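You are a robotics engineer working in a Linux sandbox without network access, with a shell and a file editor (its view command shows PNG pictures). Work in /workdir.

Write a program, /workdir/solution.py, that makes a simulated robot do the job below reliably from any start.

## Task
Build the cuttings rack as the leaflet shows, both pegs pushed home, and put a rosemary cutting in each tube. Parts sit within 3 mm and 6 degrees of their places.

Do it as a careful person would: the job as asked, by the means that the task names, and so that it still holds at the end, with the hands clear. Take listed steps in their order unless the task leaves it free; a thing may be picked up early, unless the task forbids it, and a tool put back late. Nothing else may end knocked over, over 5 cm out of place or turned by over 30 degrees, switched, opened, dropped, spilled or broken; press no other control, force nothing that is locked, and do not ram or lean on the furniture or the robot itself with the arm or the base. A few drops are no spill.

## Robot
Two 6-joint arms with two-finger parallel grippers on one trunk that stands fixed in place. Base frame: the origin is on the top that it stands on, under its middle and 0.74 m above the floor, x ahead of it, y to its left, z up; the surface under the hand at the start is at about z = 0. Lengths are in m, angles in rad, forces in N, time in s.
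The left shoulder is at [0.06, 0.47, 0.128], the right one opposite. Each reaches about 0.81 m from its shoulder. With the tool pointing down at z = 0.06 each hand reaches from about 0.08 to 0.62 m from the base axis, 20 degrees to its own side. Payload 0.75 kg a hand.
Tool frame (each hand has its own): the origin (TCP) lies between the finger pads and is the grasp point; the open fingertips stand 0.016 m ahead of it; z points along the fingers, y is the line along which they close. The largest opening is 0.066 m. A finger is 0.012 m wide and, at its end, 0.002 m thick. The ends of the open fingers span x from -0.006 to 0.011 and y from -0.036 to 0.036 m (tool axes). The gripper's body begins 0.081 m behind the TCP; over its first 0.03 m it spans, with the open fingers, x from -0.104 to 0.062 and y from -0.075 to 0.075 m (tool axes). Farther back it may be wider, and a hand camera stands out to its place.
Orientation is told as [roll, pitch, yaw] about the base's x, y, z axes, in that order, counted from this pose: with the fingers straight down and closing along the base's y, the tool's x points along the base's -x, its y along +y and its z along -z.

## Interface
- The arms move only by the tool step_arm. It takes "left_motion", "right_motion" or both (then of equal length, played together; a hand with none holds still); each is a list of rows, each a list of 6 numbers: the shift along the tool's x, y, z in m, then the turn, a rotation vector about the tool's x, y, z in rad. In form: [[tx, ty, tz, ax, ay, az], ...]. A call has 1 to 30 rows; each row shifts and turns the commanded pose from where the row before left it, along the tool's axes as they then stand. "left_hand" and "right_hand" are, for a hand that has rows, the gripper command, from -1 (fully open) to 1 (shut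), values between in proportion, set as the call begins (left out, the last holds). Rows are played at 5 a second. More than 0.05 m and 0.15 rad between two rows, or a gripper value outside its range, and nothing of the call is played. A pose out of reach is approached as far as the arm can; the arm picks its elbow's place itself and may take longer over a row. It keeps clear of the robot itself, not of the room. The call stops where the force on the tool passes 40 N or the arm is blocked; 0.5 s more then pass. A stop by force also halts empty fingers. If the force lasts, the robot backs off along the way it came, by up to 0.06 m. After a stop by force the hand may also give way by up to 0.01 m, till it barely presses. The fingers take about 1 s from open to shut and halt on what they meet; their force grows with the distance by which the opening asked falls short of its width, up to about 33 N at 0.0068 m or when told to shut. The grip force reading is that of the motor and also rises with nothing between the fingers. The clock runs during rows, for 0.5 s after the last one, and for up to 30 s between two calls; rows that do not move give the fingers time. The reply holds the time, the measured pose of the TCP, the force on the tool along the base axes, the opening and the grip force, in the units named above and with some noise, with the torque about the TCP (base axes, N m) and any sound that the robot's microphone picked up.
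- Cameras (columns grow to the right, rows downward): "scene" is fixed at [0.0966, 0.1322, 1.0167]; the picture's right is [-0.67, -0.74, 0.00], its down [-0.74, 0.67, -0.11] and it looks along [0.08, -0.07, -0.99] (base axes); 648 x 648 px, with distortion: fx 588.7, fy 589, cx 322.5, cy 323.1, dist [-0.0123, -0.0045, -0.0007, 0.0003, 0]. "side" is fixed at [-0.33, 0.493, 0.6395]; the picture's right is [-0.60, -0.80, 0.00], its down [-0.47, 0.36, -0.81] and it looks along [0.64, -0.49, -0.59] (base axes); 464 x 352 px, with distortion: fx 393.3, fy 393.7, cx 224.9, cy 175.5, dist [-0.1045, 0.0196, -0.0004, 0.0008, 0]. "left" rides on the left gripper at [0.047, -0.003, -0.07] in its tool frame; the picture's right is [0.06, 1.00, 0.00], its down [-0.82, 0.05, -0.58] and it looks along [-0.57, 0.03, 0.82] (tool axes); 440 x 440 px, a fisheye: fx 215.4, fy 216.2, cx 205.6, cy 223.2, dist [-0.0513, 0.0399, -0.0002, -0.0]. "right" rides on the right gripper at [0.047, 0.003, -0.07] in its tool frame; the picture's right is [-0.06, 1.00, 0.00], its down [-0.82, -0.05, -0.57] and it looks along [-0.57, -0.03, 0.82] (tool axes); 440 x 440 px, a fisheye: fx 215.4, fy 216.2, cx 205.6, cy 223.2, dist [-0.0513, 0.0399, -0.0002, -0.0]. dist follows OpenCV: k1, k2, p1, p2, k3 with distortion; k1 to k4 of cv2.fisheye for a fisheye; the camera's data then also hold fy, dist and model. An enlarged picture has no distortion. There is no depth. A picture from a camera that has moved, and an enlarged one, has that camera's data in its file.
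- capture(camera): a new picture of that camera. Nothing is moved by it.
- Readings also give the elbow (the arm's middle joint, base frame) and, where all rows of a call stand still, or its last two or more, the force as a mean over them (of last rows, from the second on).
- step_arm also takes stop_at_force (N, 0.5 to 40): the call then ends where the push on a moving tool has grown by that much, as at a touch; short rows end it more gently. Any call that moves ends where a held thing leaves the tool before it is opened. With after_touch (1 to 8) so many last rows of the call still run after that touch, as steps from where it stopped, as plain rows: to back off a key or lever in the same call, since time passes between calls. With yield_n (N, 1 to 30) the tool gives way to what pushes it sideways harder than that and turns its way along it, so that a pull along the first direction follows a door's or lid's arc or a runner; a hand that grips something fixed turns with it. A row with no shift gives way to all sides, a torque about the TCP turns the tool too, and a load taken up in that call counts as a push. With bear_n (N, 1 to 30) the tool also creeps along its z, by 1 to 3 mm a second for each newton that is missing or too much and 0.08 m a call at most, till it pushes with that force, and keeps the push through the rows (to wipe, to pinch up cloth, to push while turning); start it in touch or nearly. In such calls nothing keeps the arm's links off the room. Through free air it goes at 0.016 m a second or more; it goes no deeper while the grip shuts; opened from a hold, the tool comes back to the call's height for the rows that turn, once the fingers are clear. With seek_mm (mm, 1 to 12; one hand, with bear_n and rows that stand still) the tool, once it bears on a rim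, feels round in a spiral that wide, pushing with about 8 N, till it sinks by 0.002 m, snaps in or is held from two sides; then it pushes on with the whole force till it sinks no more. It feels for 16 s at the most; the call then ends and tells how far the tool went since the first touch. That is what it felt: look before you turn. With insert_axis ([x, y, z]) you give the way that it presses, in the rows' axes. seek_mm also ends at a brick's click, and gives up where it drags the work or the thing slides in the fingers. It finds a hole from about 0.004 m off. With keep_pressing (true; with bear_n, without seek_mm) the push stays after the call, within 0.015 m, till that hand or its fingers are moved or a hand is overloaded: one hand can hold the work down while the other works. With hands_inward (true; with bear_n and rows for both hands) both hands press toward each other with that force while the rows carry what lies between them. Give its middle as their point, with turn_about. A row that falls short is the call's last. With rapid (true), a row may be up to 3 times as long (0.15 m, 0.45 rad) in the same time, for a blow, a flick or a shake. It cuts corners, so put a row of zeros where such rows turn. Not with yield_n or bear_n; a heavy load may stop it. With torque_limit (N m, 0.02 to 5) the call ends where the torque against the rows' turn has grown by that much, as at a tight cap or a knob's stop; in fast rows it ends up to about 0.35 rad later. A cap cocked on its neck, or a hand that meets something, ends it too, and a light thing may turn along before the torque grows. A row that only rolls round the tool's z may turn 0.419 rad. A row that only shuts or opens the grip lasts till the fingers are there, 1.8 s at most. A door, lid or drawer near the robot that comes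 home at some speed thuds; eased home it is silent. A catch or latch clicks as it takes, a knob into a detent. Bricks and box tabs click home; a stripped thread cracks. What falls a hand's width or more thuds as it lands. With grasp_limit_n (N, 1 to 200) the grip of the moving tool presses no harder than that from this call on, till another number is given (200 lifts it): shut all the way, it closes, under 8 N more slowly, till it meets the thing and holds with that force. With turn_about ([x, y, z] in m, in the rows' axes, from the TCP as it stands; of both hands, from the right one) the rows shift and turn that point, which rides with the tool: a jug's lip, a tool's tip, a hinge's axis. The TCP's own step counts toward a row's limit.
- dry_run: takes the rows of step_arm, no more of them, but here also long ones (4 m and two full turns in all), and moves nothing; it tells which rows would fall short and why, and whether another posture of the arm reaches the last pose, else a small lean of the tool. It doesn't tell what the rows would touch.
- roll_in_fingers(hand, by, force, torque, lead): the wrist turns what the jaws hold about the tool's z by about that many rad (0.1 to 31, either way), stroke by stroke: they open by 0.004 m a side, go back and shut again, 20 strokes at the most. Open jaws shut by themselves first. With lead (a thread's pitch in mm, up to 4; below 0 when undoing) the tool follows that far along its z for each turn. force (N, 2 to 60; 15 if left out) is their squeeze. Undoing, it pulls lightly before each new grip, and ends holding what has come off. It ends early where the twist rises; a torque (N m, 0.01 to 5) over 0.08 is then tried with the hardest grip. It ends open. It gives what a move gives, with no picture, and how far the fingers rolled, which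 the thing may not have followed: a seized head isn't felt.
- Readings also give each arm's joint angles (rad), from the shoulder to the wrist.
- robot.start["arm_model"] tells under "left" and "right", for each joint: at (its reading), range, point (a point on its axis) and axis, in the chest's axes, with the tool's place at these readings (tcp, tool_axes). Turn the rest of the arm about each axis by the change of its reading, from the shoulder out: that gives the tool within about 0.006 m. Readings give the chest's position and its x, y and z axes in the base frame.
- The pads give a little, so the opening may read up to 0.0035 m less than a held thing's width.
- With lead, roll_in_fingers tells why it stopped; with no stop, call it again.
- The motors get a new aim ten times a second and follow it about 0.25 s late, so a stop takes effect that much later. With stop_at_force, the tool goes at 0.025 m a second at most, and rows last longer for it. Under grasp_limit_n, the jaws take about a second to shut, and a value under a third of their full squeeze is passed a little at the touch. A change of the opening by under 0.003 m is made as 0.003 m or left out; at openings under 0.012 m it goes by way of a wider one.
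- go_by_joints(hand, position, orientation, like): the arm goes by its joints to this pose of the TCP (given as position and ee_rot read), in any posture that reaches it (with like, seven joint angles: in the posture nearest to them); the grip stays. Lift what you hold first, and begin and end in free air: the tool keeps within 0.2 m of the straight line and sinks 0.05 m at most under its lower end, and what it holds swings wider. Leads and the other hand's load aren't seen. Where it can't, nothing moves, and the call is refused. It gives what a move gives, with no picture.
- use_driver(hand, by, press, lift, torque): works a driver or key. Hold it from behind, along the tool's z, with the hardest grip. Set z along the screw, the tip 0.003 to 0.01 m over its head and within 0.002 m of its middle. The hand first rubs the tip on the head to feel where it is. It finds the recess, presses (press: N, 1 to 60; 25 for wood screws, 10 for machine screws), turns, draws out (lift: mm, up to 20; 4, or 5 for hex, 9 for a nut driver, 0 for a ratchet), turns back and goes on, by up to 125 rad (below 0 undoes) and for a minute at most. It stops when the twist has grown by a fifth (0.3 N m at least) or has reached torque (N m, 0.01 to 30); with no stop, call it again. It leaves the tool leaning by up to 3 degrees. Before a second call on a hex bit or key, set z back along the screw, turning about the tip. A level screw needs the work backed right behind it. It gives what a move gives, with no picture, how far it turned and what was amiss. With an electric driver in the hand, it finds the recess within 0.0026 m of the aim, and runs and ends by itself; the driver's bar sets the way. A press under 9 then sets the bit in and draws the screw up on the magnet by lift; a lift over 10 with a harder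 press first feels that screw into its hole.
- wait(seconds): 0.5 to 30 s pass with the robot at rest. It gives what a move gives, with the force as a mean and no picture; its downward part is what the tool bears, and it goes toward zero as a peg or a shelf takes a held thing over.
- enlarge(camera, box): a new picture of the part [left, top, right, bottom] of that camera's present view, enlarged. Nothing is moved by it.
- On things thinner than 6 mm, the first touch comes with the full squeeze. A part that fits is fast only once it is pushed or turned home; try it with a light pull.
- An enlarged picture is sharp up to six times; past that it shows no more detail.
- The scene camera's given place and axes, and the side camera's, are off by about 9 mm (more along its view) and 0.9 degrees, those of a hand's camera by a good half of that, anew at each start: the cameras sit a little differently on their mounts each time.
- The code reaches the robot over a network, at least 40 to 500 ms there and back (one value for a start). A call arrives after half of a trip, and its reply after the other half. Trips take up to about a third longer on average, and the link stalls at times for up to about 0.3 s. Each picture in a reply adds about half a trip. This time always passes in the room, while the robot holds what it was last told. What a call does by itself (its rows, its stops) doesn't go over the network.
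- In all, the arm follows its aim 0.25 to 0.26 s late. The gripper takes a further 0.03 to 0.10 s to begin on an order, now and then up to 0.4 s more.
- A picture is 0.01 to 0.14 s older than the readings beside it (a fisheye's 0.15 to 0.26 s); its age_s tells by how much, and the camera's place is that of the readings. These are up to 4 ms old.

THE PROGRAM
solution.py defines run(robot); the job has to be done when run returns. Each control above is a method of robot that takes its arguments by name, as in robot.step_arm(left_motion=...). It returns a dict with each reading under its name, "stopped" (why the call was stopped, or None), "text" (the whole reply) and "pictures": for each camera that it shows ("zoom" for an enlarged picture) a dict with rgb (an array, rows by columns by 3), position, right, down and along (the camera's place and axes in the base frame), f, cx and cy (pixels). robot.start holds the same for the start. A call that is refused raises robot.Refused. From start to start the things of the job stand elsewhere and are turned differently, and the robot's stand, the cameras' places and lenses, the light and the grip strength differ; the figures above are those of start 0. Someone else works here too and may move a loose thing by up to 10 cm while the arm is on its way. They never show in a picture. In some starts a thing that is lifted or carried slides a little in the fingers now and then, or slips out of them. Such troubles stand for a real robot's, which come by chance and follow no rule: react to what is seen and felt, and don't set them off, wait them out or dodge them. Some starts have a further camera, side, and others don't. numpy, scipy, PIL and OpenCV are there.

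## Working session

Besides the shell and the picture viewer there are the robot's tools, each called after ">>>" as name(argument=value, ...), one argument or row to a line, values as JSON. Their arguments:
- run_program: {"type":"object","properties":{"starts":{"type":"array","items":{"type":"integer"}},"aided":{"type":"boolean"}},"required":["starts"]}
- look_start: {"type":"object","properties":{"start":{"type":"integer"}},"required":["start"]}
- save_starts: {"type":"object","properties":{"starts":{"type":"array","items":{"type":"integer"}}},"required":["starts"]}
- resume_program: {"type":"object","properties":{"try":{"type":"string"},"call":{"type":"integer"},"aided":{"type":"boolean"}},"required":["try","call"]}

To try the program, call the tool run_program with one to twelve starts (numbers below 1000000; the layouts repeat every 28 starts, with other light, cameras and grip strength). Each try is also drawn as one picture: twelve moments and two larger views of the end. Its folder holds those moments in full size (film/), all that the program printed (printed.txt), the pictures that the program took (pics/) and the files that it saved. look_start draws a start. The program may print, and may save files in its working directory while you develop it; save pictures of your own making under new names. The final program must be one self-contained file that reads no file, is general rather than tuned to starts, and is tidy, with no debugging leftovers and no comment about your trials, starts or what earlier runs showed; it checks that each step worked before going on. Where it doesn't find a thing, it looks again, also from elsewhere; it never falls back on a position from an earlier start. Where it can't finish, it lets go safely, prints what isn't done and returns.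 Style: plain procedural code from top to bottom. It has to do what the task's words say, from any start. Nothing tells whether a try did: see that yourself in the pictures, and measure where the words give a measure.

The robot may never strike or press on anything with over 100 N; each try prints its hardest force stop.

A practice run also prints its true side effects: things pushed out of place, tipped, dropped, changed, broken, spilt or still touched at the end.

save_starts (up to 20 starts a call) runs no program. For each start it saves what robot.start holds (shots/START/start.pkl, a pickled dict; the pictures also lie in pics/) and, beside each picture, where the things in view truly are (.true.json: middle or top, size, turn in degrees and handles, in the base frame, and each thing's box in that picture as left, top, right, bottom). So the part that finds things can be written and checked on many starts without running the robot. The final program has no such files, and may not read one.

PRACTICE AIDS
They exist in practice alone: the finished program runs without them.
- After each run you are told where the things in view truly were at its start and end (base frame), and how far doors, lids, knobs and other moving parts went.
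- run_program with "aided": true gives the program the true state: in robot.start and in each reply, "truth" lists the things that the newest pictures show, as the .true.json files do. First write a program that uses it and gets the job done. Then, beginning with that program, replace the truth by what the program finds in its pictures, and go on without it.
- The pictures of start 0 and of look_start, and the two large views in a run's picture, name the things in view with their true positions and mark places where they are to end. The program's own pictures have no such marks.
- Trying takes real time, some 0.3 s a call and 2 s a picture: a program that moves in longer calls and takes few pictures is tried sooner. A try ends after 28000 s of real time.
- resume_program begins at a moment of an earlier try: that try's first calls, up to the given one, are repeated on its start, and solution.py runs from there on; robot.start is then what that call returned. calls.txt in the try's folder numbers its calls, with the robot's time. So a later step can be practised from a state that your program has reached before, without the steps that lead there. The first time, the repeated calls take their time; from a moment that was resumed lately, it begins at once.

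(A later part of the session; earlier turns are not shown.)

```bash
cd /workdir && sed -n '1440,1997p' solution.py
```

```text
def look_over(job, part):
    """Looks at a loose part and at the room round it from two more sides."""
    pics = looks_down(job, 2, middle_of(part.shape, part.pose), 0.25)
    map_clutter(job, pics)
    spread = doubt(0.004, 0.001, 0.02, 0.1)
    if pics and appraise(job, pics, part.kind, part.pose, spread, [part])[0] < TO_SEE[part.kind]:
        part.state = "lost"
        raise Setback(f"the {part.kind} is not where it seemed to be")


def look_at(job, arm, part, across):
    """Measures a loose part from the hand."""
    spread = doubt(across, 0.001, 0.006 if part.kind == "rail" else 0.025, min(0.15, across / size_of(part.shape)))
    score, T = appraise(job, [hand_picture(job, arm)], part.kind, part.pose, spread, [part])
    if score < 0.8 * TO_FIND[part.kind]:
        part.state = "lost"
        raise Setback(f"the {part.kind} is not where it was")
    moved, part.pose = norm((T - part.pose)[:3, 3]), T
    if moved > 0.01:
        raise Setback(f"the {part.kind} has moved")


def slipped_out(arm):
    return arm.opening < min(arm.hold.width - 0.006, 0.012)


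def grip_fit(job, arm, pic, guess, shift, turn):
    """Fits the held part from a guess of its pose in the tool. Gives how well it fits, and that pose.

    A peg in its hole can only slide along it.
    """
    tool = tool_pose(arm, pic.q)
    T, frame = tool @ guess, tool @ pose(p=arm.hold.pad)
    spread = np.array([shift, 0.0007, shift, 0.015, turn * (0.4 if arm.held.kind == "rail" else 1), 0.015])
    if arm.held.kind == "peg" and standing_out(job, "peg", tool @ arm.in_tool) < 0.036:
        T = frame = tool @ arm.in_tool
        spread = doubt(0.0002, 0.0015, 0.002, 0.002)
    fit = fit_things([pic], [(arm.held.shape, T)], solids(job), spread, frame)
    return fit.support * min(1, fit.count / 60), inv(tool) @ fit.change @ T


def measure_grip(job, arm, pic, in_free_air=False):
    """Measures how the held part sits in the fingers. Tells whether the picture shows it.

    In free air, where all of the part shows, it is also sought swung about the pads, and a tube slid up.
    """
    if slipped_out(arm):
        raise Setback(f"the {arm.held.kind} has slipped out of the fingers")
    fits = [(handicap, *grip_fit(job, arm, pic, arm.in_tool, shift, turn))
            for handicap, shift, turn in ((0.0, 0.0015, 0.04), (0.03, 0.007, 0.2))]
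    pad, best, starts = pose(p=arm.hold.pad), max(fit[1] for fit in fits), []
    if in_free_air and best < 0.62:
        starts += [pad @ pose(ry(swing)) @ inv(pad) @ arm.in_tool for swing in np.arange(-1.5, 1.6, 0.25)]
    if in_free_air and best < 0.4 and arm.held.kind == "tube":
        starts += [arm.in_tool @ pose(p=UP * slid) for slid in np.arange(0.012, 0.05, 0.008)]
    fits += [(0.13, *grip_fit(job, arm, pic, guess, 0.004, 0.12)) for guess in starts]
    score, in_tool = max(((score - handicap, T) for handicap, score, T in fits), key=lambda fit: fit[0])
    if score > TO_SEE[arm.held.kind]:
        arm.in_tool = in_tool
    return score > TO_SEE[arm.held.kind]


def check_grip(job, arm, pic):
    if not measure_grip(job, arm, pic, True):
        raise Setback(f"the {arm.held.kind} is not in the fingers as it was")


def move_rack(job, T):
    """Notes a new pose of the base, and of the parts that are set in it."""
    job.base.pose = T
    for spot in job.places:
        if spot.part:
            spot.part.pose = T @ spot.pose


def measure_rack(job, pic):
    """Measures where the rack stands now. Tells whether the picture shows it about where it was."""
    move_rack(job, pose(rz(heading(job.base.pose)), job.base.pose[:3, 3] * [1, 1, 0]))
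    firm = [job.base] + [spot.part for spot in job.places[:3] if spot.part]
    fit = fit_things([pic], [(part.shape, part.pose) for part in firm], solids(job, firm) + in_hand(job),
                     doubt(0.003, 0.0015, 0.002, 0.02))
    if fit.support > 0.42:
        move_rack(job, fit.change @ job.base.pose)
    return fit.support > 0.42


def measure_seat(job, pic, spot):
    """How well a picture shows a part in or over its place, and that part's pose counted from the place."""
    goal, spread, fits = job.base.pose @ spot.pose, doubt(0.002, 0.002, 0.015, 0.015), []
    heights = {"tube": (0, 0.007, 0.014, 0.088), "rail": (0, 0.008, 0.017, 0.035)}.get(spot.kind, (0, 0.006, 0.012))
    for height in heights:
        score, T = appraise(job, [pic], spot.kind, goal @ pose(p=UP * height), spread, [spot.part])
        if spot.kind == "tube" and not any(other.begun for other in job.places if other.kind == "cutting"):
            score *= glassy(pic, T, solids(job, [spot.part]))
        fits.append((score - 0.04 * (height > 0), inv(goal) @ T))
    return max(fits, key=lambda fit: fit[0])


def check_seats(job, spots, pic=None):
    """Checks that parts sit in their places, but for those that later parts hold. One that shows wrong from several
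    sides, and right from none, is given up."""
    doubtful = [(spot, []) for k, spot in enumerate(job.places) if spot.part and any(spot is other for other in spots)
                and not any(later.part and joined(spot, later) for later in job.places[k + 1:])]
    for _ in range(5 + len(doubtful) // 2):
        spot, misses = min(doubtful, key=lambda case: len(case[1]), default=(None, None))
        if spot is None or len(misses) >= 3:
            break
        pic = pic or look_down(job, middle_of(spot.part.shape, spot.part.pose), 0.22)
        for spot, misses in doubtful if pic and measure_rack(job, pic) else ():
            score, off = measure_seat(job, pic, spot)
            if score > TO_SIT[spot.kind] and sits(spot, off):
                doubtful = [case for case in doubtful if case[0] is not spot]
            elif len(visible_edges(pic, pic.camera, spot.part.shape, spot.part.pose, solids(job, [spot.part]))[0]) > 50:
                misses.append((score, off))
        pic = None
    wrong = [(spot, *max(misses, key=lambda miss: miss[0])) for spot, misses in doubtful if len(misses) >= 2]
    for spot, score, off in wrong:
        spot.part.state = "loose" if score > 1.25 * TO_SEE[spot.kind] else "lost"
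        spot.part.pose, spot.part = job.base.pose @ spot.pose @ off, None
    if wrong:
        raise Setback(f"a {wrong[0][0].kind} does not sit in its place")
    if any(not misses for _, misses in doubtful):
        raise Setback("the rack is not to be seen where it was")


# ---------------------------------------------------------------- handling

SQUEEZE = {"upright": 30, "rail": 30, "peg": 30, "tube": 14, "cutting": 10}
TIPS = {"upright": [(0, 0, 0)], "rail": [(x * MM, 0, 0) for x in SLOTS], "peg": [(0, 0, -0.052)], "tube": [(0, 0, 0)],
        "cutting": [(0, 0, -0.01)]}
# The way in, in mm above the seat. Each run of stages begins over an edge on which the part may catch.
RUNS = {"upright": [(19, 13, 9, 3)], "rail": [(40, 34, 30), (30, 24, 20), (20, 13), (13, 7, 3)],
        "peg": [(47, 42, 37, 33), (33, 29, 25, 20), (20, 15, 10, 6, 3)],
        "tube": [(95, 89, 82), (82, 70, 55, 35, 25, 19), (19, 13, 7), (7, 3)], "cutting": [(13, 7, 3)]}
# Below this height a part that lags is not drawn back: a peg may hold fast, and a tube is past the edge of its socket.
AS_GOOD_AS_IN = {"peg": 0.018, "tube": 0.0095}


def pick_up(job, choice):
    """Looks at the chosen part from near by, grips it, lifts it and checks that it came along."""
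    arm, hold, part = choice.arm, choice.hold, choice.pick.parts[0]
    part.pose = choice.pick.pose
    job.tried.append((middle_of(part.shape, part.pose), arm.name, hold))
    set_fingers(job, arm, WIDEST)
    travel(job, arm, joints_for(arm, backed(part.pose @ inv(hold.in_tool), LOOK_BACK)))
    look_at(job, arm, part, 0.004)
    set_fingers(job, arm, choice.pick.opening)
    slide(job, arm, backed(part.pose @ inv(hold.in_tool), 0.03))
    look_at(job, arm, part, 0.0015)
    for back in (0.018, 0.008, 0.0):
        slide(job, arm, backed(part.pose @ inv(hold.in_tool), back))
    miss = apply(inv(tool_pose(arm)) @ part.pose @ inv(hold.in_tool), hold.pad) - hold.pad
    if norm(miss) > 0.005:
        raise Setback(f"the fingers did not get round the {part.kind}")
    set_fingers(job, arm, 0.0, grasp_limit_n=SQUEEZE[part.kind])
    if not hold.width - 0.006 < arm.opening < hold.width + 0.004:
        part.state = "lost" if arm.opening < 0.002 else "loose"
        set_fingers(job, arm, choice.pick.opening)
        raise Setback(f"the fingers did not close on the {part.kind}")
    arm.held, arm.hold, arm.in_tool, arm.goes = part, hold, shifted(hold.in_tool, miss * [1, 0, 1]), 0
    part.state = "held"
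    slide(job, arm, shifted(tool_pose(arm), way_out(job, part.kind, part.pose)))
    check_grip(job, arm, hand_picture(job, arm))


def let_go(job, arm, opening):
    """Opens the fingers without a jerk and draws the hand back."""
    arm.held.pose = held_pose(arm)
    drive(job, arm, [arm.q])
    set_fingers(job, arm, opening)
    arm.held.state, arm.held = "loose", None
    slide(job, arm, backed(tool_pose(arm), LOOK_BACK))
    set_fingers(job, arm, WIDEST)


def lay_down(job, arm, goals):
    """Puts the held part down at the best of the goals and looks where it has come to rest."""
    part, put = arm.held, cheapest(job, arm, puts(goals, TURNS[arm.held.kind], arm.in_tool), arm.hold, 60.0)
    if put.pose is None:
        raise Setback(f"the {part.kind} cannot be put down from this grip")
    travel(job, arm, joints_for(arm, shifted(put.pose, way_out(job, part.kind, put.pose)) @ inv(arm.in_tool)))
    measure_grip(job, arm, hand_picture(job, arm))
    for height in (0.015, 0.006, 0.0):
        slide(job, arm, shifted(put.pose, height * UP) @ inv(arm.in_tool))
    let_go(job, arm, put.opening)
    part.pose = put.pose
    look_at(job, arm, part, 0.004)


def put_aside(job, arm):
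    """Frees a hand: its part goes on the table, else back to where it was taken from, else down as it is held."""
    part, turn = arm.held, held_pose(arm)[:3, :3]
    as_held = lying(part.kind, turn, 0.0)
    as_held = shifted(as_held, -UP * apply(as_held, part.shape.corners)[:, 2].min())
    goals = resting_goals(job, part.kind, rests_of(part.kind))
    goals += [(part.pose, way_out(job, part.kind, part.pose), 10.0)]
    goals += [(T, way_in, 30.0) for T, way_in, _ in resting_goals(job, part.kind, [as_held])]
    lay_down(job, arm, goals)


def take_aim(job, arm, spot, local):
    """Measures the held part, the rack and the parts that are to take it. Gives the pose where it is to end."""
    pic = hand_picture(job, arm)
    check_grip(job, arm, pic)
    if spot.kind == "tube" and apply(inv(arm.in_tool), arm.hold.pad)[2] < 0.096:
        raise Setback("the tube has slid too far up in the fingers")
    if not measure_rack(job, pic):
        raise Setback("the rack is not where it was")
    goal = job.base.pose @ local
    takers = [other.part for other in job.places if other.kind == spot.into and joined(spot, other)]
    if not takers:
        return goal
    fit = fit_things([pic], [(part.shape, part.pose) for part in takers], solids(job, takers) + in_hand(job),
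                     doubt(0.001, 0.0005, 0.003, 0.004), pose(p=apply(goal, TIPS[spot.kind]).mean(0)))
    return fit.change @ goal if fit.support > TO_SEE[spot.into] else goal


def given_way(job, kind, goal, height):
    """Where a place is while its part goes in: the uprights lean away from a peg, as far as their play lets them."""
    pivot, lean = job.base.pose @ pose(p=(0, 0.023, 0.024)), 0.06 * np.clip((0.038 - height) / 0.011, 0, 1)
    return pivot @ pose(rx(-lean)) @ inv(pivot) @ goal if kind == "peg" else goal


def progress(job, arm, goal, height):
    """How far the held part lags behind a height over its place, and by how much its tips miss sideways."""
    tips = np.array(TIPS[arm.held.kind])
    off = apply(inv(given_way(job, arm.held.kind, goal, height)) @ held_pose(arm), tips) - tips
    return off[:, 2].max() - height, norm(off[:, :2]).max()


def bring(job, arm, goal, height, touching=False):
    """Takes the held part to a height over its place. Gives its progress."""
    target = given_way(job, arm.held.kind, goal, height) @ pose(p=UP * height)
    slide(job, arm, target @ inv(arm.in_tool), 0.3 if touching else 0.4, touching)
    return progress(job, arm, goal, height)


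def line_up(job, arm, goal, height):
    """Comes to a height over the place from a little higher, anew until the held part is well in line."""
    for again in range(4):
        for above in (0.009, 0.004, 0.0)[not again:]:
            lag, miss = bring(job, arm, goal, height + above)
            if lag > 0.006:
                arm.bias = np.zeros(6)
                raise Setback(f"the {arm.held.kind} has met something short of its place")
        if miss < 0.001 + 0.0002 * again:
            return


def nudge(kind, catches):
    """Where a part is tried after catching: ever farther round its place. A tube is leaned, as the rail holds it."""
    way, top = np.sqrt(catches) * rz(2.4 * catches)[:, 0], pose(p=0.13 * UP)
    if kind == "tube":
        return top @ pose(rot(np.cross(way * [0.01, 0.006, 0], UP))) @ inv(top)
    return pose(p=0.00045 * way)


def feed(job, arm, spot, local):
    """Feeds the held part in by short stages, which bounds the push. Where it catches, it is tried a little aside.

    A tube that catches is drawn right out, as it may have turned in the fingers and the rail hides its end.
    """
    goal, runs, step, catches, anew = take_aim(job, arm, spot, local), RUNS[spot.kind], 0, 0, True
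    while step < len(runs):
        top, *stages = np.array(runs[step]) * MM
        if anew:
            lag, _ = bring(job, arm, goal @ nudge(spot.kind, catches), top + 0.009, catches > 0)
            if catches == 10 or (lag > 0.008 and spot.kind == "cutting" and not catches):
                raise Setback(f"the {spot.kind} does not go in")
            if top > spot.mouth or spot.kind == "peg":
                goal = take_aim(job, arm, spot, local)
            line_up(job, arm, goal @ nudge(spot.kind, catches), top)
        for stage in stages:
            if bring(job, arm, goal @ nudge(spot.kind, catches), stage, True)[0] > 0.0035:
                break
        measure_grip(job, arm, hand_picture(job, arm))
        lag, _ = progress(job, arm, goal, stages[-1])
        anew = lag > 0.0028 and stages[-1] + lag > AS_GOOD_AS_IN.get(spot.kind, 0.0)
        if anew:
            step, catches = 0 if spot.kind == "tube" else step, catches + 1
        else:
            step, catches = step + 1, catches if spot.kind == "tube" else 0
    return goal


def set_in(job, arm, spot):
    """Takes the held part to its place, feeds it in, presses it home, lets it go and checks its seat."""
    part, put = arm.held, cheapest(job, arm, puts([goal_of(job, spot)], TURNS[spot.kind], arm.in_tool), arm.hold, 60.0)
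    arm.goes, spot.begun = arm.goes + 1, True
    if put.pose is None:
        raise Setback(f"the {spot.kind} cannot be set in from this grip")
    local = inv(job.base.pose) @ put.pose
    travel(job, arm, joints_for(arm, put.pose @ pose(p=UP * (spot.depth + HOVER)) @ inv(arm.in_tool)))
    goal = feed(job, arm, spot, local)
    for depth in (0.002, 0.005):
        bring(job, arm, goal, -depth, True)
        measure_grip(job, arm, hand_picture(job, arm))
        if progress(job, arm, goal, 0.0)[0] < 0.0007:
            break
    if spot.kind == "peg":
        slide(job, arm, goal @ inv(arm.in_tool), 0.1, True)
    let_go(job, arm, put.opening)
    part.state, part.pose, spot.part = "set", goal, part
    check_seats(job, [spot], hand_picture(job, arm))


def press_home(job, spot):
    """Looks how far a peg stands out, and pushes it home with the shut fingers. Tells whether that was needed."""
    near = goal_of(job, spot)[0] @ pose(p=0.008 * UP)
    way_in = near[:3, 2] * 0.012
    options = [(cheapest(job, arm, puts([(near, way_in, hold.cost)], 16, hold.in_tool), hold, 40.0), arm, hold)
               for hold in PRESSES for arm in job.arms]
    put, arm, hold = min(options, key=lambda option: option[0].cost)
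    if put.pose is None:
        raise Setback("no hand gets at a peg's head")
    local = inv(job.base.pose) @ put.pose @ pose(p=-0.008 * UP)

    def tool_at(height):
        return job.base.pose @ local @ pose(p=UP * height) @ inv(hold.in_tool)

    set_fingers(job, arm, WIDEST)
    travel(job, arm, joints_for(arm, backed(tool_at(0.008), LOOK_BACK)))
    for pushes in range(5):
        pic = hand_picture(job, arm)
        score, off = measure_seat(job, pic, spot) if measure_rack(job, pic) else (0.0, None)
        if score < TO_SEE["peg"]:
            raise Setback("a peg is not to be seen in its place")
        if off[2, 3] < 0.001 + 0.00025 * pushes:
            return pushes > 0
        set_fingers(job, arm, 0.0, grasp_limit_n=10)
        for height in (0.012, 0.006, 0.003):
            slide(job, arm, tool_at(off[2, 3] + height))
        for height in (off[2, 3] / 2, -0.0015 * (pushes + 1), 0.004):
            slide(job, arm, tool_at(height), 0.1, True)
        slide(job, arm, backed(tool_at(0.008), LOOK_BACK))
        set_fingers(job, arm, WIDEST)
    raise Setback("a peg does not go home")


def secure_pegs(job):
    """Pushes both pegs home, and looks again, as a push on one may shake the other."""
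    for _ in range(3):
        if not any([press_home(job, spot) for spot in job.places if spot.kind == "peg"]):
            return


# ---------------------------------------------------------------- the job

def look_around(job, kind):
    """Searches the table from the hands for the missing parts of a kind, beginning round the rack."""
    spots = grid((0.1, -0.45), (0.55, 0.55), 0.25)
    for spot in sorted(spots, key=lambda spot: norm(spot - job.last_seen)):
        if missing(job, kind) and (pic := look_down(job, spot, 0.32)):
            find(job, pic, kind)


def track_down(job, pic, kind):
    """Looks from the hands at what is new in a scene picture, for a missing part that has fallen any way."""
    new, shape, fits = what_is_new(pic, job.first_scene), SHAPES[kind], []
    spots = [spot for spot in grid(*TABLE, 0.14) if in_picture(pic, project(pic, spot))]
    sweeps = [sweep(new, kind, spots, 0.07, solids(job), rest) for rest in rests_of(kind)]
    matches = [T for alike in islice(zip(*sweeps), 3) for T in alike]
    while matches and all(score < TO_FIND[kind] + 0.1 for score, _ in fits):
        spot = middle_of(shape, matches[0])
        near = [T for T in matches if norm(middle_of(shape, T) - spot) < 0.06]
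        matches = [T for T in matches if norm(middle_of(shape, T) - spot) >= 0.06]
        if pics := looks_down(job, 3, spot, 0.26):
            fits.append(locate(job, pics, kind, near, pic.camera[:3, 3]))
    score, T = max(fits, key=lambda fit: fit[0], default=(0.0, None))
    if score > TO_FIND[kind]:
        job.parts.append(make_part(kind, T))


def get_ready(job):
    """Finds the parts, calibrates both arms and maps what else stands on the table."""
    job.parts, job.first_scene = [], (pic := scene_picture(job))
    for kind in ("leaflet", *PLATES):
        find(job, pic, kind)
    look_around(job, "base")
    if not loose(job, "base"):
        raise Setback("the base is not to be seen")
    job.parts = [part for part in job.parts if part.kind in PLATES]
    level_scene_camera(job, pic)
    find_mast(job, pic)
    job.base = loose(job, "base")[0]
    job.base.state = "set"
    for kind in WANTED:
        find(job, pic, kind)
    pics = [pic] + [seen for arm in job.arms for seen in calibrate(job, arm)]
    map_clutter(job, pics)
    face_the_lettering(job, pics)
    job.ready = True


def find_rack(job, pic):
    """Finds the rack again, by its rail once that is on: where it was, near by or anywhere on the table."""
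    was, firm, fits = job.base.pose, [job.base] + [spot.part for spot in job.places[:3] if spot.part], []
    kind, rest = ("rail", job.places[2].pose) if job.places[2].part else ("base", np.eye(4))
    for area in ((was[:2, 3] - 0.15, was[:2, 3] + 0.15), TABLE):
        spots = [spot for spot in grid(*area, 0.15) if in_picture(pic, project(pic, spot))]
        matches = islice(sweep(pic, kind, spots, 0.08, [], rest), 2 * len(spots))
        for T in [was] + [match @ inv(rest) for match in matches]:
            move_rack(job, T if T[:3, 0] @ was[:3, 0] > 0 else T @ pose(rz(np.pi)))
            fit = fit_things([pic], [(part.shape, part.pose) for part in firm], solids(job, firm),
                             doubt(0.003, 0.001, 0.003, 0.04))
            fits.append((fit.support + 0.05 * (T is was), fit.change @ job.base.pose))
        score, T = max(fits, key=lambda fit: fit[0])
        if score > TO_FIND["base"]:
            break
    move_rack(job, T if score > TO_SEE["base"] else was)


def survey(job):
    """Looks over the table again: checks where the parts are and finds those that are missing."""
    pic = scene_picture(job)
    find_rack(job, pic)
    for part in [part for part in job.parts if part.state == "loose"]:
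        score, _ = appraise(job, [pic], part.kind, part.pose, doubt(0.002, 0.001, 0.003, 0.02), [part])
        if score < TO_SEE[part.kind]:
            part.state = "lost"
    for kind in WANTED:
        find(job, pic, kind, 1)
        lost = any(part.kind == kind and part.state == "lost" for part in job.parts)
        if kind in SQUEEZE and lost and missing(job, kind):
            track_down(job, pic, kind)
        find(job, pic, kind)


def get_clear(job, arm):
    """Takes a hand away from what it is close to. Its part comes along, unless that is about home or stuck."""
    if arm.held and slipped_out(arm):
        job.last_seen, arm.held.state, arm.held = held_pose(arm)[:3, 3], "lost", None
    if arm.held and standing_out(job, arm.held.kind, held_pose(arm)) < (0.025 if arm.held.kind == "peg" else 0.004):
        let_go(job, arm, arm.opening + 0.008)
    load = arm.held and (arm.held.shape, arm.in_tool)
    if np.min(gaps(job, arm_balls(arm, arm.q, arm.opening, load))) < 0.015:
        away = way_out(job, arm.held.kind, held_pose(arm)) if arm.held else -0.04 * tool_pose(arm)[:3, 2]
        try:
            slide(job, arm, shifted(tool_pose(arm), away), 0.3)
        except Setback:
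            if arm.held:
                let_go(job, arm, arm.opening + 0.008)


def recover(job):
    """Gets the hands clear after a setback and takes stock."""
    note(job, job.robot.wait(seconds=2.0))
    for arm in job.arms:
        get_clear(job, arm)
    survey(job)
    check_seats(job, job.places)


def next_place(job):
    """The leaflet's next step, or None. Like parts go in from right to left, the cuttings from left to right."""
    empty = [spot for spot in job.places if spot.part is None]
    if not empty:
        return None
    alike = sorted((spot for spot in empty if spot.kind == empty[0].kind), key=lambda spot: goal_of(job, spot)[0][1, 3])
    return alike[-1] if empty[0].kind == "cutting" else alike[0]


def move_over(job, shift):
    pick_up(job, shift)
    lay_down(job, shift.arm, [(shift.put.pose, 0.04 * UP, 0.0)])


def free_cuttings(job):
    """Lays those cuttings elsewhere that the finished rack would shut in."""
    rack = [make_part(spot.kind, job.base.pose @ spot.pose) for spot in job.places if spot.kind != "cutting"]
    for part in loose(job, "cutting"):
        later = easiest_pick(Record(**{**vars(job), "parts": job.parts + rack}), part)
        if later > 5 and later > easiest_pick(job, part) + 3:
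            shift = plan_shift(job, [part], job.places[-1], later)
            if shift.arm:
                move_over(job, shift)


def advance(job, spot):
    """Fills a place, or lays a part for it where it is easier to take."""
    for arm in job.arms:
        if arm.held:
            return set_in(job, arm, spot) if arm.held.kind == spot.kind and arm.goes < 2 else put_aside(job, arm)
    if not loose(job, spot.kind):
        look_around(job, spot.kind)
    parts = loose(job, spot.kind)
    parts = [part for part in parts if sticks_in(job, spot, part.kind, part.pose)] or parts
    if not parts:
        raise Setback(f"no {spot.kind} is to be seen")
    if sits(spot, offset_in(job, spot, parts[0].pose)):
        parts[0].state, spot.part = "set", parts[0]
        return check_seats(job, [spot])
    if spot.kind == "tube":
        parts = [part for part in parts if part.pose[2, 2] > 0.9] or [mouth_found(job, parts[0])]
    for limit, slack in ((10.0, 0.0), (30.0, 0.0), (30.0, 0.002), (30.0, 0.004)):
        job.slack = slack
        direct = plan(job, parts, [goal_of(job, spot)], SETTING_GRIPS, limit)
        shift = plan_shift(job, parts, spot, direct.cost - 2) if direct.cost > 3.5 else Record(arm=None)
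        if shift.arm:
            return move_over(job, shift)
        if direct.arm:
            return pick_up(job, direct)
        for part in parts:
            look_over(job, part)
    raise Setback(f"no {spot.kind} can be gripped where it is")


def work(job):
    """Goes through the leaflet's steps that are left, and checks the whole at the end."""
    if not any(spot.part for spot in job.places) and not in_hand(job):
        free_cuttings(job)
    while spot := next_place(job):
        advance(job, spot)
        if spot.kind == "peg" and all(other.part for other in job.places if other.kind == "peg"):
            secure_pegs(job)
    check_seats(job, job.places)
    secure_pegs(job)


def carry_out(job):
    """Works through the job, taking stock after each setback. Tells whether it is done."""
    for attempt in range(20):
        try:
            if not job.ready:
                get_ready(job)
            elif attempt:
                recover(job)
            work(job)
            return True
        except (Setback, job.robot.Refused) as setback:
            print(f"Setback: {setback}")
    return False


def withdraw(job, arm):
    """Puts down what the hand may still hold and takes the arm aside."""
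    try:
        get_clear(job, arm)
        if arm.held:
            put_aside(job, arm)
        park(job, arm)
    except (Setback, job.robot.Refused) as setback:
        print(f"Setback: {setback}")


def run(robot):
    start = robot.start
    job = Record(robot=robot, arms=[make_arm(start, "left", -1), make_arm(start, "right", 1)],
                 lenses={name: make_picture(data) for name, data in start["pictures"].items()},
                 parts=[], base=None, mast=np.eye(4), places=rack_places(), first_scene=None, height_doubt=0.01,
                 clutter=np.zeros(GRID_SIZE) + GRID_LOW[2] + GRID_STEP * np.arange(GRID_SIZE[2]) - 0.15,
                 votes=np.zeros(np.prod(GRID_SIZE)), last_seen=np.array([0.3, 0.0, 0.0]),
                 tried=[], slack=0.0, ready=False, rng=np.random.default_rng(0))
    done = carry_out(job)
    for arm in job.arms:
        withdraw(job, arm)
    left = ", ".join(spot.kind for spot in job.places if spot.part is None) or "the last check of the seats and pegs"
    print("The rack is built and planted." if done else f"Not done: {left}.")
```

```bash
cd /workdir && ls runs/038_start140/film; ls runs/038_start140/pics | grep png | sed -n '130,240p' | tr '\n' ' '; cat m9.py
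```

```text
00_0s.png
01_80s.png
02_129s.png
03_208s.png
04_309s.png
05_452s.png
06_623s.png
07_876s.png
08_1139s.png
09_1408s.png
10_1675s.png
11_1917s.png
490_left.png 492_left.png 494_left.png 496_left.png 501_left.png 504_left.png 507_left.png 513_left.png 515_left.png 517_left.png 526_left.png 532_left.png 535_left.png 537_left.png 539_left.png 541_left.png 546_left.png 551_right.png 554_right.png 560_right.png 562_right.png 564_right.png 569_right.png 571_right.png 576_right.png 581_right.png 584_right.png 590_right.png 592_right.png 600_right.png 605_left.png 608_left.png 615_left.png 618_left.png 620_left.png 625_left.png 627_left.png 632_left.png 637_right.png 640_right.png 647_right.png 649_right.png 657_right.png 660_right.png 663_right.png 669_right.png 671_right.png 673_right.png 679_right.png 681_right.png 686_right.png 689_right.png 692_right.png 696_zoom.png 697_zoom.png 698_zoom.png 699_zoom.png 702_left.png 706_left.png 709_left.png 713_left.png 716_left.png 720_left.png 725_left.png 729_right.png 732_right.png 735_right.png 738_zoom.png 739_zoom.png 740_zoom.png 741_zoom.png 744_left.png 747_left.png 750_left.png 755_right.png 759_left.png 762_left.png 766_left.png 770_right.png 773_zoom.png 774_zoom.png 775_zoom.png 776_zoom.png 779_left.png 783_left.png 787_left.png 791_left.png 794_left.png 798_left.png 801_left.png 805_right.png 809_right.png 812_right.png 818_right.png 820_right.png 828_right.png 832_left.png 835_left.png 841_left.png 843_left.png 845_left.png 854_left.png 856_left.png 861_left.png 864_left.png 867_left.png 871_right.png 874_right.png import sys,glob
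from PIL import Image, ImageDraw
d=sys.argv[1]; cols=int(sys.argv[2]); size=int(sys.argv[3]); ns=sys.argv[4:]
W=Image.new('RGB',(cols*size,((len(ns)+cols-1)//cols)*size))
for k,n in enumerate(ns):
    f=glob.glob(f'runs/{d}/pics/{int(n):03d}_*.png')[0]
    im=Image.open(f).convert('RGB').resize((size,size),Image.LANCZOS); ImageDraw.Draw(im).text((4,4),n,fill=(255,255,0))
    W.paste(im,((k%cols)*size,(k//cols)*size))
W.save('v/a.png')
```

```bash
cd /workdir && python m9.py 038_start140 5 300 660 663 669 671 673 679 681 686 689 692 702 706 709 713 716 720 725 729 732 735
```

```text
(no output)
```

View /workdir/v/a.png

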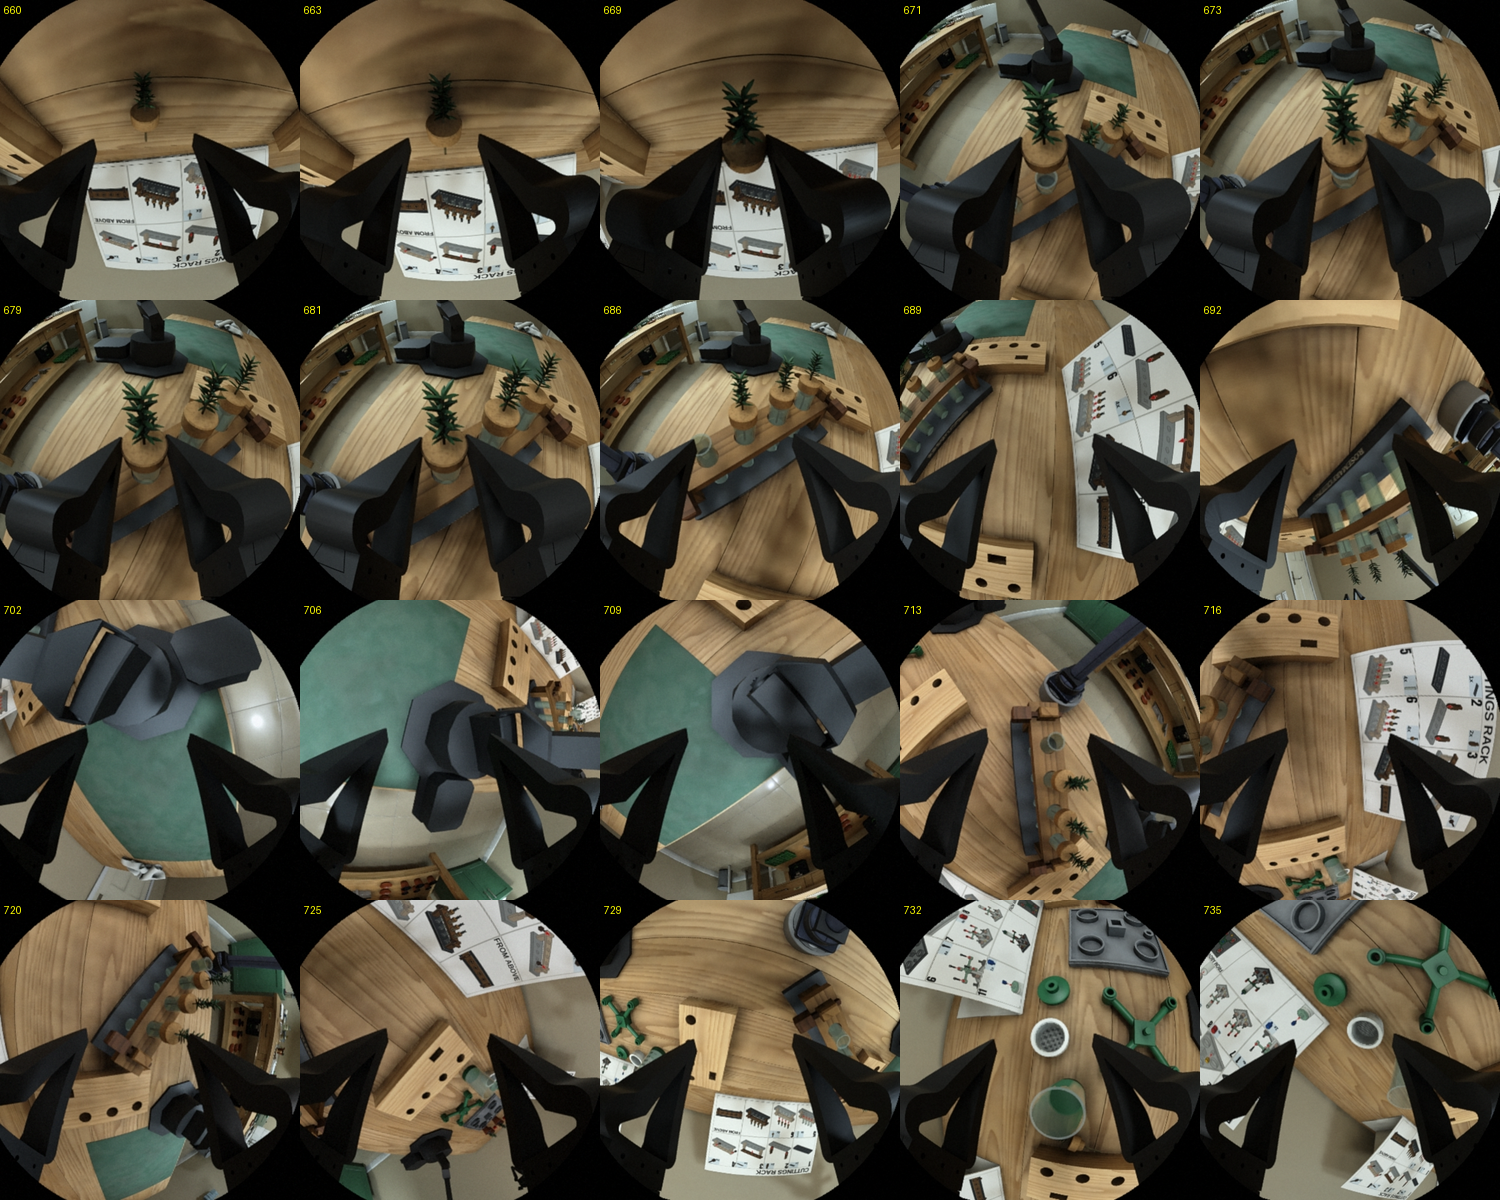

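View /workdir/runs/038_start140/film/09_1408s.png

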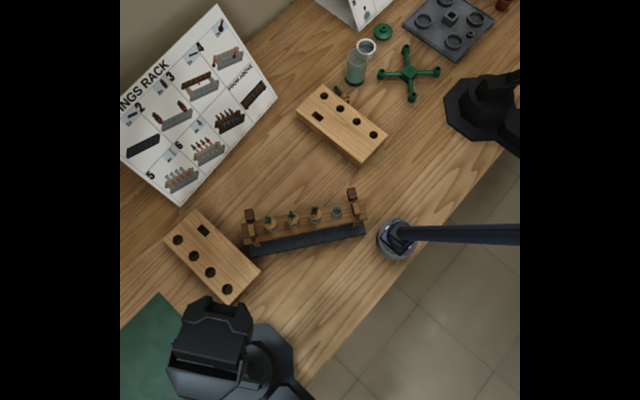

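```bash
cd /workdir && python m9.py 038_start140 5 300 744 747 750 755 759 762 766 770 779 783 787 791 794 798 801 805 809 812 818 820
```

```text
(no output)
```

View /workdir/v/a.png

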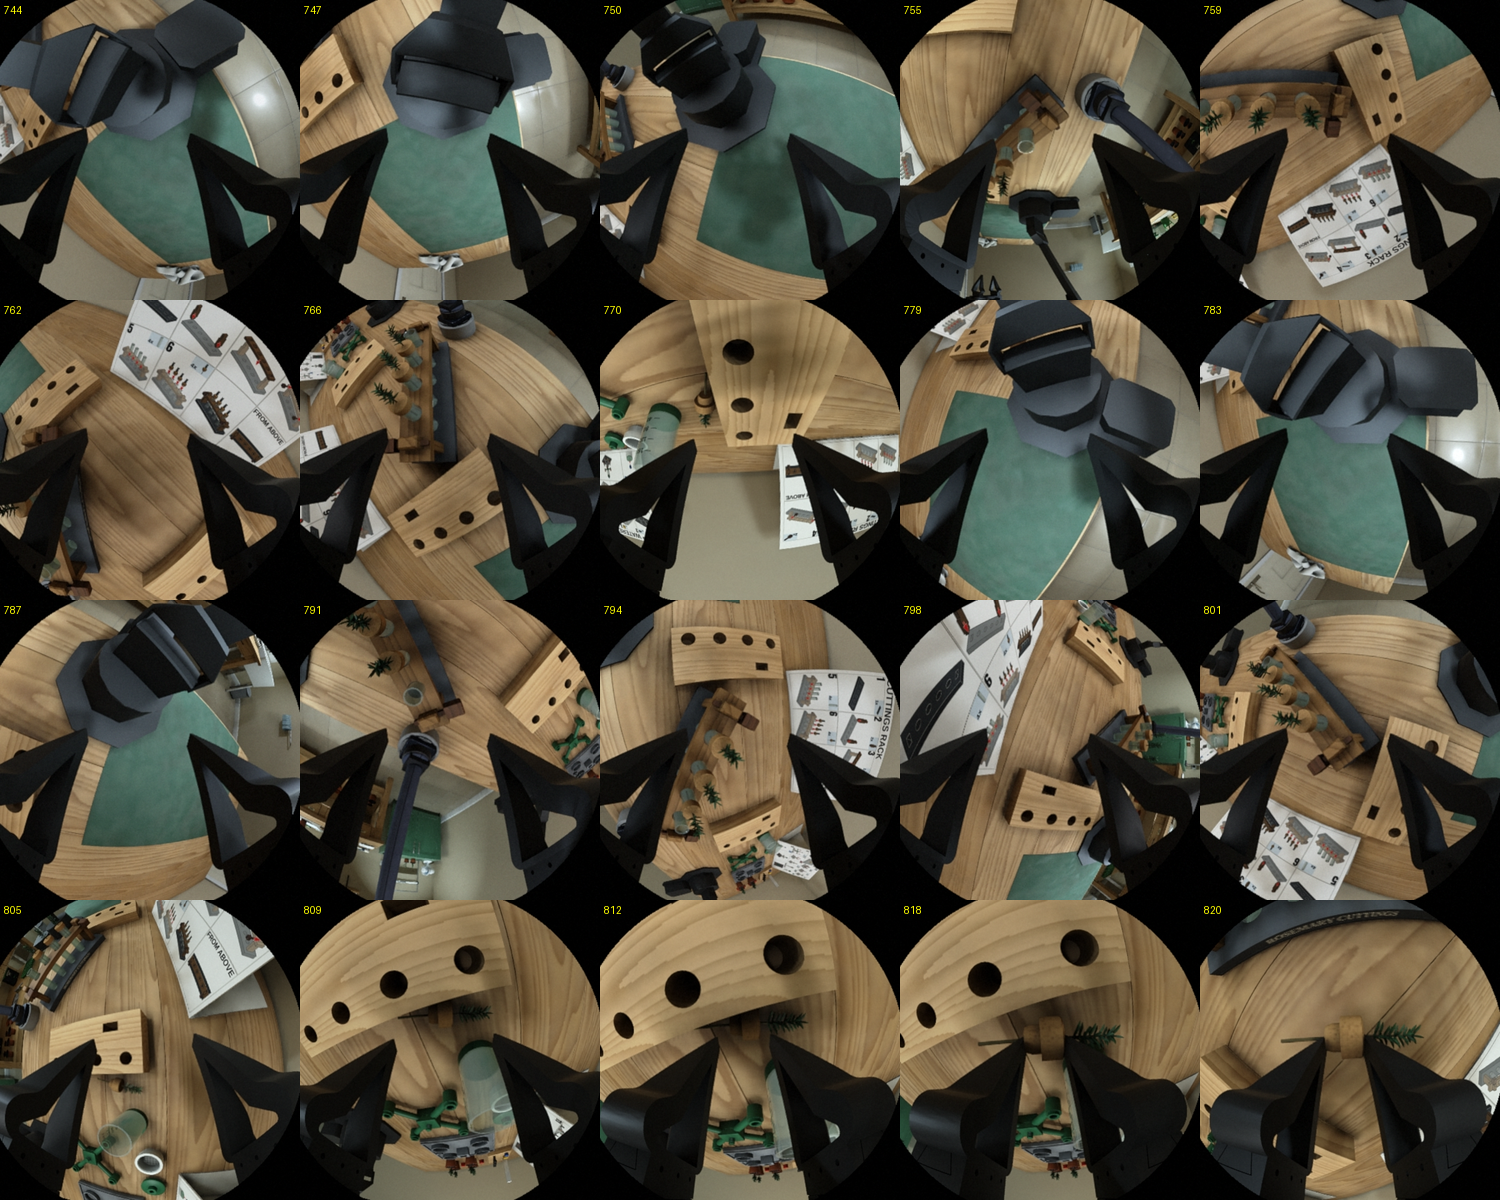

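```bash
cd /workdir && sed -n '828,1075p' solution.py
```

```text
              for kind, height in (("upright", 0.008), ("peg", 0.01), ("tube", 0.0125), ("cutting", 0.0145))})
OTHER_RESTS = {"upright": [lying("upright", ry(np.pi / 2) @ rz(np.pi / 2), 0.023), np.eye(4)], "tube": [np.eye(4)]}
STOCKED = {("tube holder", "upright"): [(30, 60, 24)], ("cutting holder", "upright"): [(-30, 60, 34)],
           ("tube holder", "tube"): [(-30, y, 4) for y in STOCK],
           ("cutting holder", "cutting"): [(30, y, 50) for y in STOCK]}
ON_HOLDERS = {"peg": RESTS["peg"], "upright": pose(p=-0.016 * UP)}
# A row of holes also matches when it is one hole off.
PITCHES = {"base": (52, 0, 0), "rail": (52, 0, 0), "tube holder": (0, 60, 0), "cutting holder": (0, 60, 0)}
WANTED = {**dict.fromkeys(("leaflet", *PLATES, "tank"), 1), "upright": 2, "peg": 2, "tube": 4, "cutting": 4}
# The share of a part's edges that must show: to find it anew, to bear it out where it is known to be, and in its seat.
TO_FIND = {**dict.fromkeys(PLATES, 0.6), "leaflet": 0.3, "tank": 0.45, "upright": 0.48, "peg": 0.53, "tube": 0.36,
           "cutting": 0.45}
TO_SEE = {**dict.fromkeys(PLATES, 0.48), "leaflet": 0.24, "tank": 0.36, "upright": 0.32, "peg": 0.4, "tube": 0.2,
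          "cutting": 0.28}
TO_SIT = {"upright": 0.4, "rail": 0.5, "peg": 0.4, "tube": 0.28, "cutting": 0.36}
TABLE, BEHIND = ((-0.05, -0.6), (0.63, 0.6)), ((0.45, -0.25), (0.7, 0.35))


def rests_of(kind):
    return [RESTS[kind], *OTHER_RESTS.get(kind, [])]


def chroma(pic):
    """How much redder and how much bluer than green each pixel is, counted from the colour of the table."""
    if "chroma" not in pic.cache:
        value = np.log(cv2.GaussianBlur(pic.rgb.astype(np.float32), (0, 0), 0.8) + 4)
        tint = value[..., ::2] - value[..., 1:2]
        pixels = project(pic, np.array(grid((0.05, -0.3), (0.45, 0.45), 0.01)))
        pixels = pixels[in_picture(pic, pixels)]
        table = sample(tint, pixels[None])[0] if len(pixels) > 20 else tint.reshape(-1, 2)
        warm = table[:, 0] - table[:, 1]
        pic.cache["chroma"] = tint - np.median(table[warm >= np.median(warm)], 0)
    return pic.cache["chroma"]


def greenery(pic):
    red, blue = np.moveaxis(chroma(pic), 2, 0)
    return np.clip((-red - 0.5 * np.maximum(blue, 0) - 0.15) / 0.15, 0, 1)


def leafy(pic, T, others):
    """How well the colours bear out a cutting at T: green where its leaves are and none on its cork."""
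    share = []
    for heights, radius in ((np.linspace(0.02, 0.048, 8), 0.004), (np.linspace(-0.004, 0.01, 4), 0.006)):
        points = apply(T, [(x * radius, y * radius, z) for z in heights for x, y in ((1, 0), (0, 1), (-1, 0), (0, -1))])
        seen = in_sight(pic, points, others)
        share.append(sample(greenery(pic), project(pic, points[seen])[None]).mean() if seen.sum() > 5 else 0.3)
    return float(np.clip(share[0] / 0.35, 0, 1) * np.clip(1.3 - 2 * share[1], 0, 1))


def glassy(pic, T, others):
    """How well the colours bear out an upright tube at T. Its rim is greyer than the wood round an empty hole."""
    points = apply(T, loft([(124.5, 11.7)])[0])
    seen = in_sight(pic, points, others)
    if seen.sum() < 8:
        return 1.0
    red, blue = sample(chroma(pic), project(pic, points[seen])[None])[0].T
    return float(np.clip(np.percentile(blue - red, 20) / 0.08, 0, 1))


def green_spots(pic):
    """Places on the table with about as much green as a cutting has."""
    green = cv2.morphologyEx((greenery(pic) > 0.5).astype(np.uint8), cv2.MORPH_CLOSE, np.ones((5, 5), np.uint8))
    _, _, stats, middles = cv2.connectedComponentsWithStats(green)
    spots = [(on_plane(pic, middle, 0.015), area) for middle, area in zip(middles[1:], stats[1:, 4])]
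    return [spot * [1, 1, 0] for spot, area in spots if (spot[:2] > TABLE[0]).all() and (spot[:2] < TABLE[1]).all()
            and 4e-5 < area * (norm(spot - pic.camera[:3, 3]) / pic.focus[0]) ** 2 < 2.5e-3]


def collides(job, shape, T):
    """Whether a part at T would take up room that the table, the robot or a known part takes."""
    if apply(T, shape.corners)[:, 2].min() < -5 * job.height_doubt and size_of(shape) < 0.1:
        return True
    middle = (shape.low + shape.high) / 2
    points = apply(T, middle + 0.7 * (shape.points[::5] - middle))
    for other, at in solids(job) + robot_body(job):
        local = apply(inv(at), points)
        inside = outside(other.solids, local) < 0
        if other.holes and other is not shape:
            inside &= outside(other.holes, local) > 0
        if inside.mean() > 0.25:
            return True
    return False


def appraise(job, pics, kind, T, spread, but=()):
    """Fits a part near T. Gives how well the pictures bear it out, and its pose."""
    fit = fit_things(pics, [(SHAPES[kind], T)], solids(job, but), spread)
    return fit.support * min(1, fit.count / 40), fit.change @ T


def guesses(job, pic, kind):
    """Batches of poses in which a part may be, from the likeliest to a search of the whole table."""
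    holders = [part for part in standing(job) if part.kind.endswith("holder")]

    def best(count, spots, reach, rest=None):
        matches = sweep(pic, kind, spots, reach, solids(job), rest)
        matches = list(islice((T for T in matches if not collides(job, SHAPES[kind], T)), count))
        return matches + [T @ pose(p=way * np.array(PITCHES[kind])) for T in matches[:4] for way in (-MM, MM)
                          if kind in PITCHES]

    def tiles(area, step):
        return [spot for spot in grid(*area, step) if in_picture(pic, project(pic, spot))
                and (not pic.blinds or norm(spot - pic.camera[:3, 3]) < 0.42)]

    yield ([part.pose for part in job.parts if part.kind == kind and part.state == "lost"]
           + [holder.pose @ pose(p=np.array(at) * MM) for holder in holders
              for at in STOCKED.get((holder.kind, kind), [])]
           + [job.base.pose @ spot.pose for spot in job.places if spot.kind == kind and spot.begun and not spot.part])
    if kind == "leaflet":
        yield best(1, grid(*BEHIND, 0.07), 0.035)
    elif kind == "tank":
        yield best(8, tiles(TABLE, 0.05), 0.025)
    else:
        if kind == "cutting":
            yield [T for spot in green_spots(pic) for T in best(4, [spot], 0.04)]
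        if kind in ON_HOLDERS:
            tops = [apply(holder.pose, spot) for holder in holders
                    for spot in grid((-0.07, -0.13), (0.07, 0.13), 0.14, holder.shape.high[2])]
            yield best(6, tops, 0.07, ON_HOLDERS[kind])
        if not pic.blinds:
            yield best(8, tiles(TABLE, 0.17), 0.085)
        yield best(16, tiles(TABLE, 0.08), 0.04)


def make_part(kind, T):
    """A part is loose, held, set or lost."""
    return Record(kind=kind, shape=SHAPES[kind], pose=T, state="loose")


def loose(job, kind):
    return [part for part in job.parts if part.kind == kind and part.state == "loose"]


def missing(job, kind):
    return sum(part.kind == kind and part.state != "lost" for part in job.parts) < WANTED[kind]


def trust(job, pics, kind, T):
    """How far to trust a new find: not in another part's room, less where one was lost, and by its colours."""
    shape = SHAPES[kind]
    if collides(job, shape, T):
        return 0.0
    lost = [middle_of(shape, part.pose) for part in job.parts if part.kind == kind and part.state == "lost"]
    test = leafy if kind == "cutting" else glassy if kind == "tube" and T[2, 2] > 0.9 else None
    colours = np.median([test(pic, T, solids(job)) for pic in pics]) if test else 1.0
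    return colours * 0.9 ** sum(norm(middle_of(shape, T) - spot) < 0.015 for spot in lost)


def find(job, pic, kind, batches=None):
    """Adds the missing parts of a kind that the picture shows, going through so many batches of guesses."""
    shape = SHAPES[kind]
    for batch in islice(guesses(job, pic, kind), batches) if missing(job, kind) else ():
        spread = doubt(0.003, job.height_doubt, 0.003, 0.04 if size_of(shape) > 0.1 else 0.08)
        fits = [appraise(job, [pic], kind, T, spread) for T in batch if not collides(job, shape, T)]
        for score, T in sorted([(score * trust(job, [pic], kind, T), T) for score, T in fits], key=lambda fit: -fit[0]):
            if score > TO_FIND[kind] and not collides(job, shape, T):
                job.parts.append(make_part(kind, T))
                if not missing(job, kind):
                    return


def what_is_new(pic, before):
    """The picture with all that has not changed since an earlier one blurred away."""
    now, then = (np.log(cv2.GaussianBlur(seen.rgb.astype(np.float32), (0, 0), 1.5) + 8) for seen in (pic, before))
    changed = np.abs(now - then - np.median(now - then, (0, 1))).max(2) > 0.2
    mask = cv2.GaussianBlur(cv2.dilate(np.float32(changed), np.ones((9, 9))), (0, 0), 3)[..., None]
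    rgb = mask * pic.rgb + (1 - mask) * cv2.GaussianBlur(pic.rgb, (0, 0), 8)
    return Record(**{**vars(pic), "rgb": rgb.astype(np.uint8), "cache": {}})


def likeness(pic, shape, T):
    """A quick score of how well a picture shows a shape at T."""
    _, pixels, normals = visible_edges(pic, pic.camera, shape, T, [])
    columns, rows = (pixels.T + 0.5).astype(int)
    return edge_maps(pic, 3)[direction_index(normals), rows, columns].sum() / (len(pixels) + 20)


def locate(job, pics, kind, matches, eye):
    """Fits a part that looks like one of the matches from the eye, but may lean or lie higher. Gives score and pose."""
    shape, starts = SHAPES[kind], []
    for T in matches * (1200 // len(matches)):
        middle, tip = middle_of(shape, T), rot(job.rng.normal(size=3) * [0.45, 0.45, 0.1] * job.rng.random())
        lift = (eye - middle) / (eye - middle)[2] * job.rng.uniform(0, 0.07)
        starts.append(pose(tip, middle + lift) @ pose(p=-middle) @ T)
    starts.sort(key=lambda T: -sum(likeness(pic, shape, T) for pic in pics))
    fits = [appraise(job, pics, kind, T, doubt(0.003, 0.003, 0.12, 0.1)) for T in starts[:12]]
    return max([(score * trust(job, pics, kind, T), T) for score, T in fits], key=lambda fit: fit[0])


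def level_scene_camera(job, pic):
    """Corrects the scene camera's height and tilt, from the big flat parts all lying on one table."""
    plates, given = standing(job), pic.camera
    tops = [apply(part.pose, UP * part.shape.high[2]) for part in plates]
    views = [(cut_out(pic, top, 0.18), part.shape, [(SHAPES["mast"], job.mast)]) for part, top in zip(plates, tops)]
    table = np.median([part.pose[2, 3] for part in plates])

    def place(x):
        turn, eye, placed = rot([0.016 * x[0], 0.016 * x[1], 0]), given[:3, 3] + UP * (0.006 * x[2] - table), []
        for part, top, own in zip(plates, tops, x[3:].reshape(-1, 3)):
            ray, height = turn @ (top - given[:3, 3]), part.shape.high[2]
            spot = eye + ray * (height - eye[2]) / ray[2] + [*0.002 * own[:2], -height]
            placed.append((pose(turn @ given[:3, :3], eye), pose(rz(heading(part.pose) + 0.01 * own[2]), spot)))
        return placed

    fit = polish(views, place, np.zeros(3 + 3 * len(plates)), (3, 2, 2, 1.5, 1, 1))
    for part, (camera, T) in zip(plates, place(fit.x)):
        part.pose, pic.camera = T, camera
    job.lenses["scene"].camera, job.height_doubt = pic.camera, 0.001


def find_mast(job, pic):
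    """Notes where the picture shows the foot of the robot's own mast, as all places count from that picture."""
    for T in islice(sweep(pic, "mast", [np.zeros(3)], 0.035, []), 1):
        score, T = appraise(job, [pic], "mast", T, doubt(0.003, 0.0005, 0.001, 0.001))
        job.mast = T if score > 0.4 else job.mast


# ---------------------------------------------------------------- calibrating

def camera_slope(arm, q):
    """How the tool's pose, in its own frame, changes with each of the arm's errors."""
    back = inv(tool_pose(arm, q))
    changes = [back @ tool_pose(arm, q, arm.errors + change) for change in 1e-4 * np.eye(18)]
    return np.array([[*T[:3, 3], *rotvec(T[:3, :3])] for T in changes]).T / 1e-4


POSE_NOISE = np.diag([0.0004] * 3 + [0.0012] * 3) ** 2


def calibration_postures(job, arm, count, rng):
    """Postures that look at the base from above and that together tell the most about the arm's errors."""
    options = []
    for _ in range(3000):
        swing, lean, roll = rng.uniform([-0.3, -0.1, -np.pi], [1.9, 1.1, np.pi])
        turn = rz(arm.side * swing) @ ry(-lean) @ DOWN @ rz(roll)
        target = job.base.pose[:3, 3] + [rng.uniform(0, 0.08), -arm.side * rng.uniform(0, 0.2), 0]
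        T = pose(turn, target - turn @ [-0.1, 0, 1] * rng.uniform(0.2, 0.34))
        q = joints_for(arm, T)
        if q is not None and strain(q) < 0.8 and T[2, 3] > 0.2 and len(options) < 80:
            _, known, _ = gaps(job, arm_balls(arm, q, WIDEST))
            if known.min() > 0.029 and T[0, 3] < 0.4:
                options.append((q, camera_slope(arm, q)))
    spread, chosen = np.diag(ARM_ERRORS ** 2), []
    for _ in range(min(count, len(options))):
        gains = [np.linalg.slogdet(J @ spread @ J.T + POSE_NOISE)[1] for _, J in options]
        q, J = options.pop(int(np.argmax(gains)))
        spread = spread - spread @ J.T @ np.linalg.solve(J @ spread @ J.T + POSE_NOISE, J @ spread)
```

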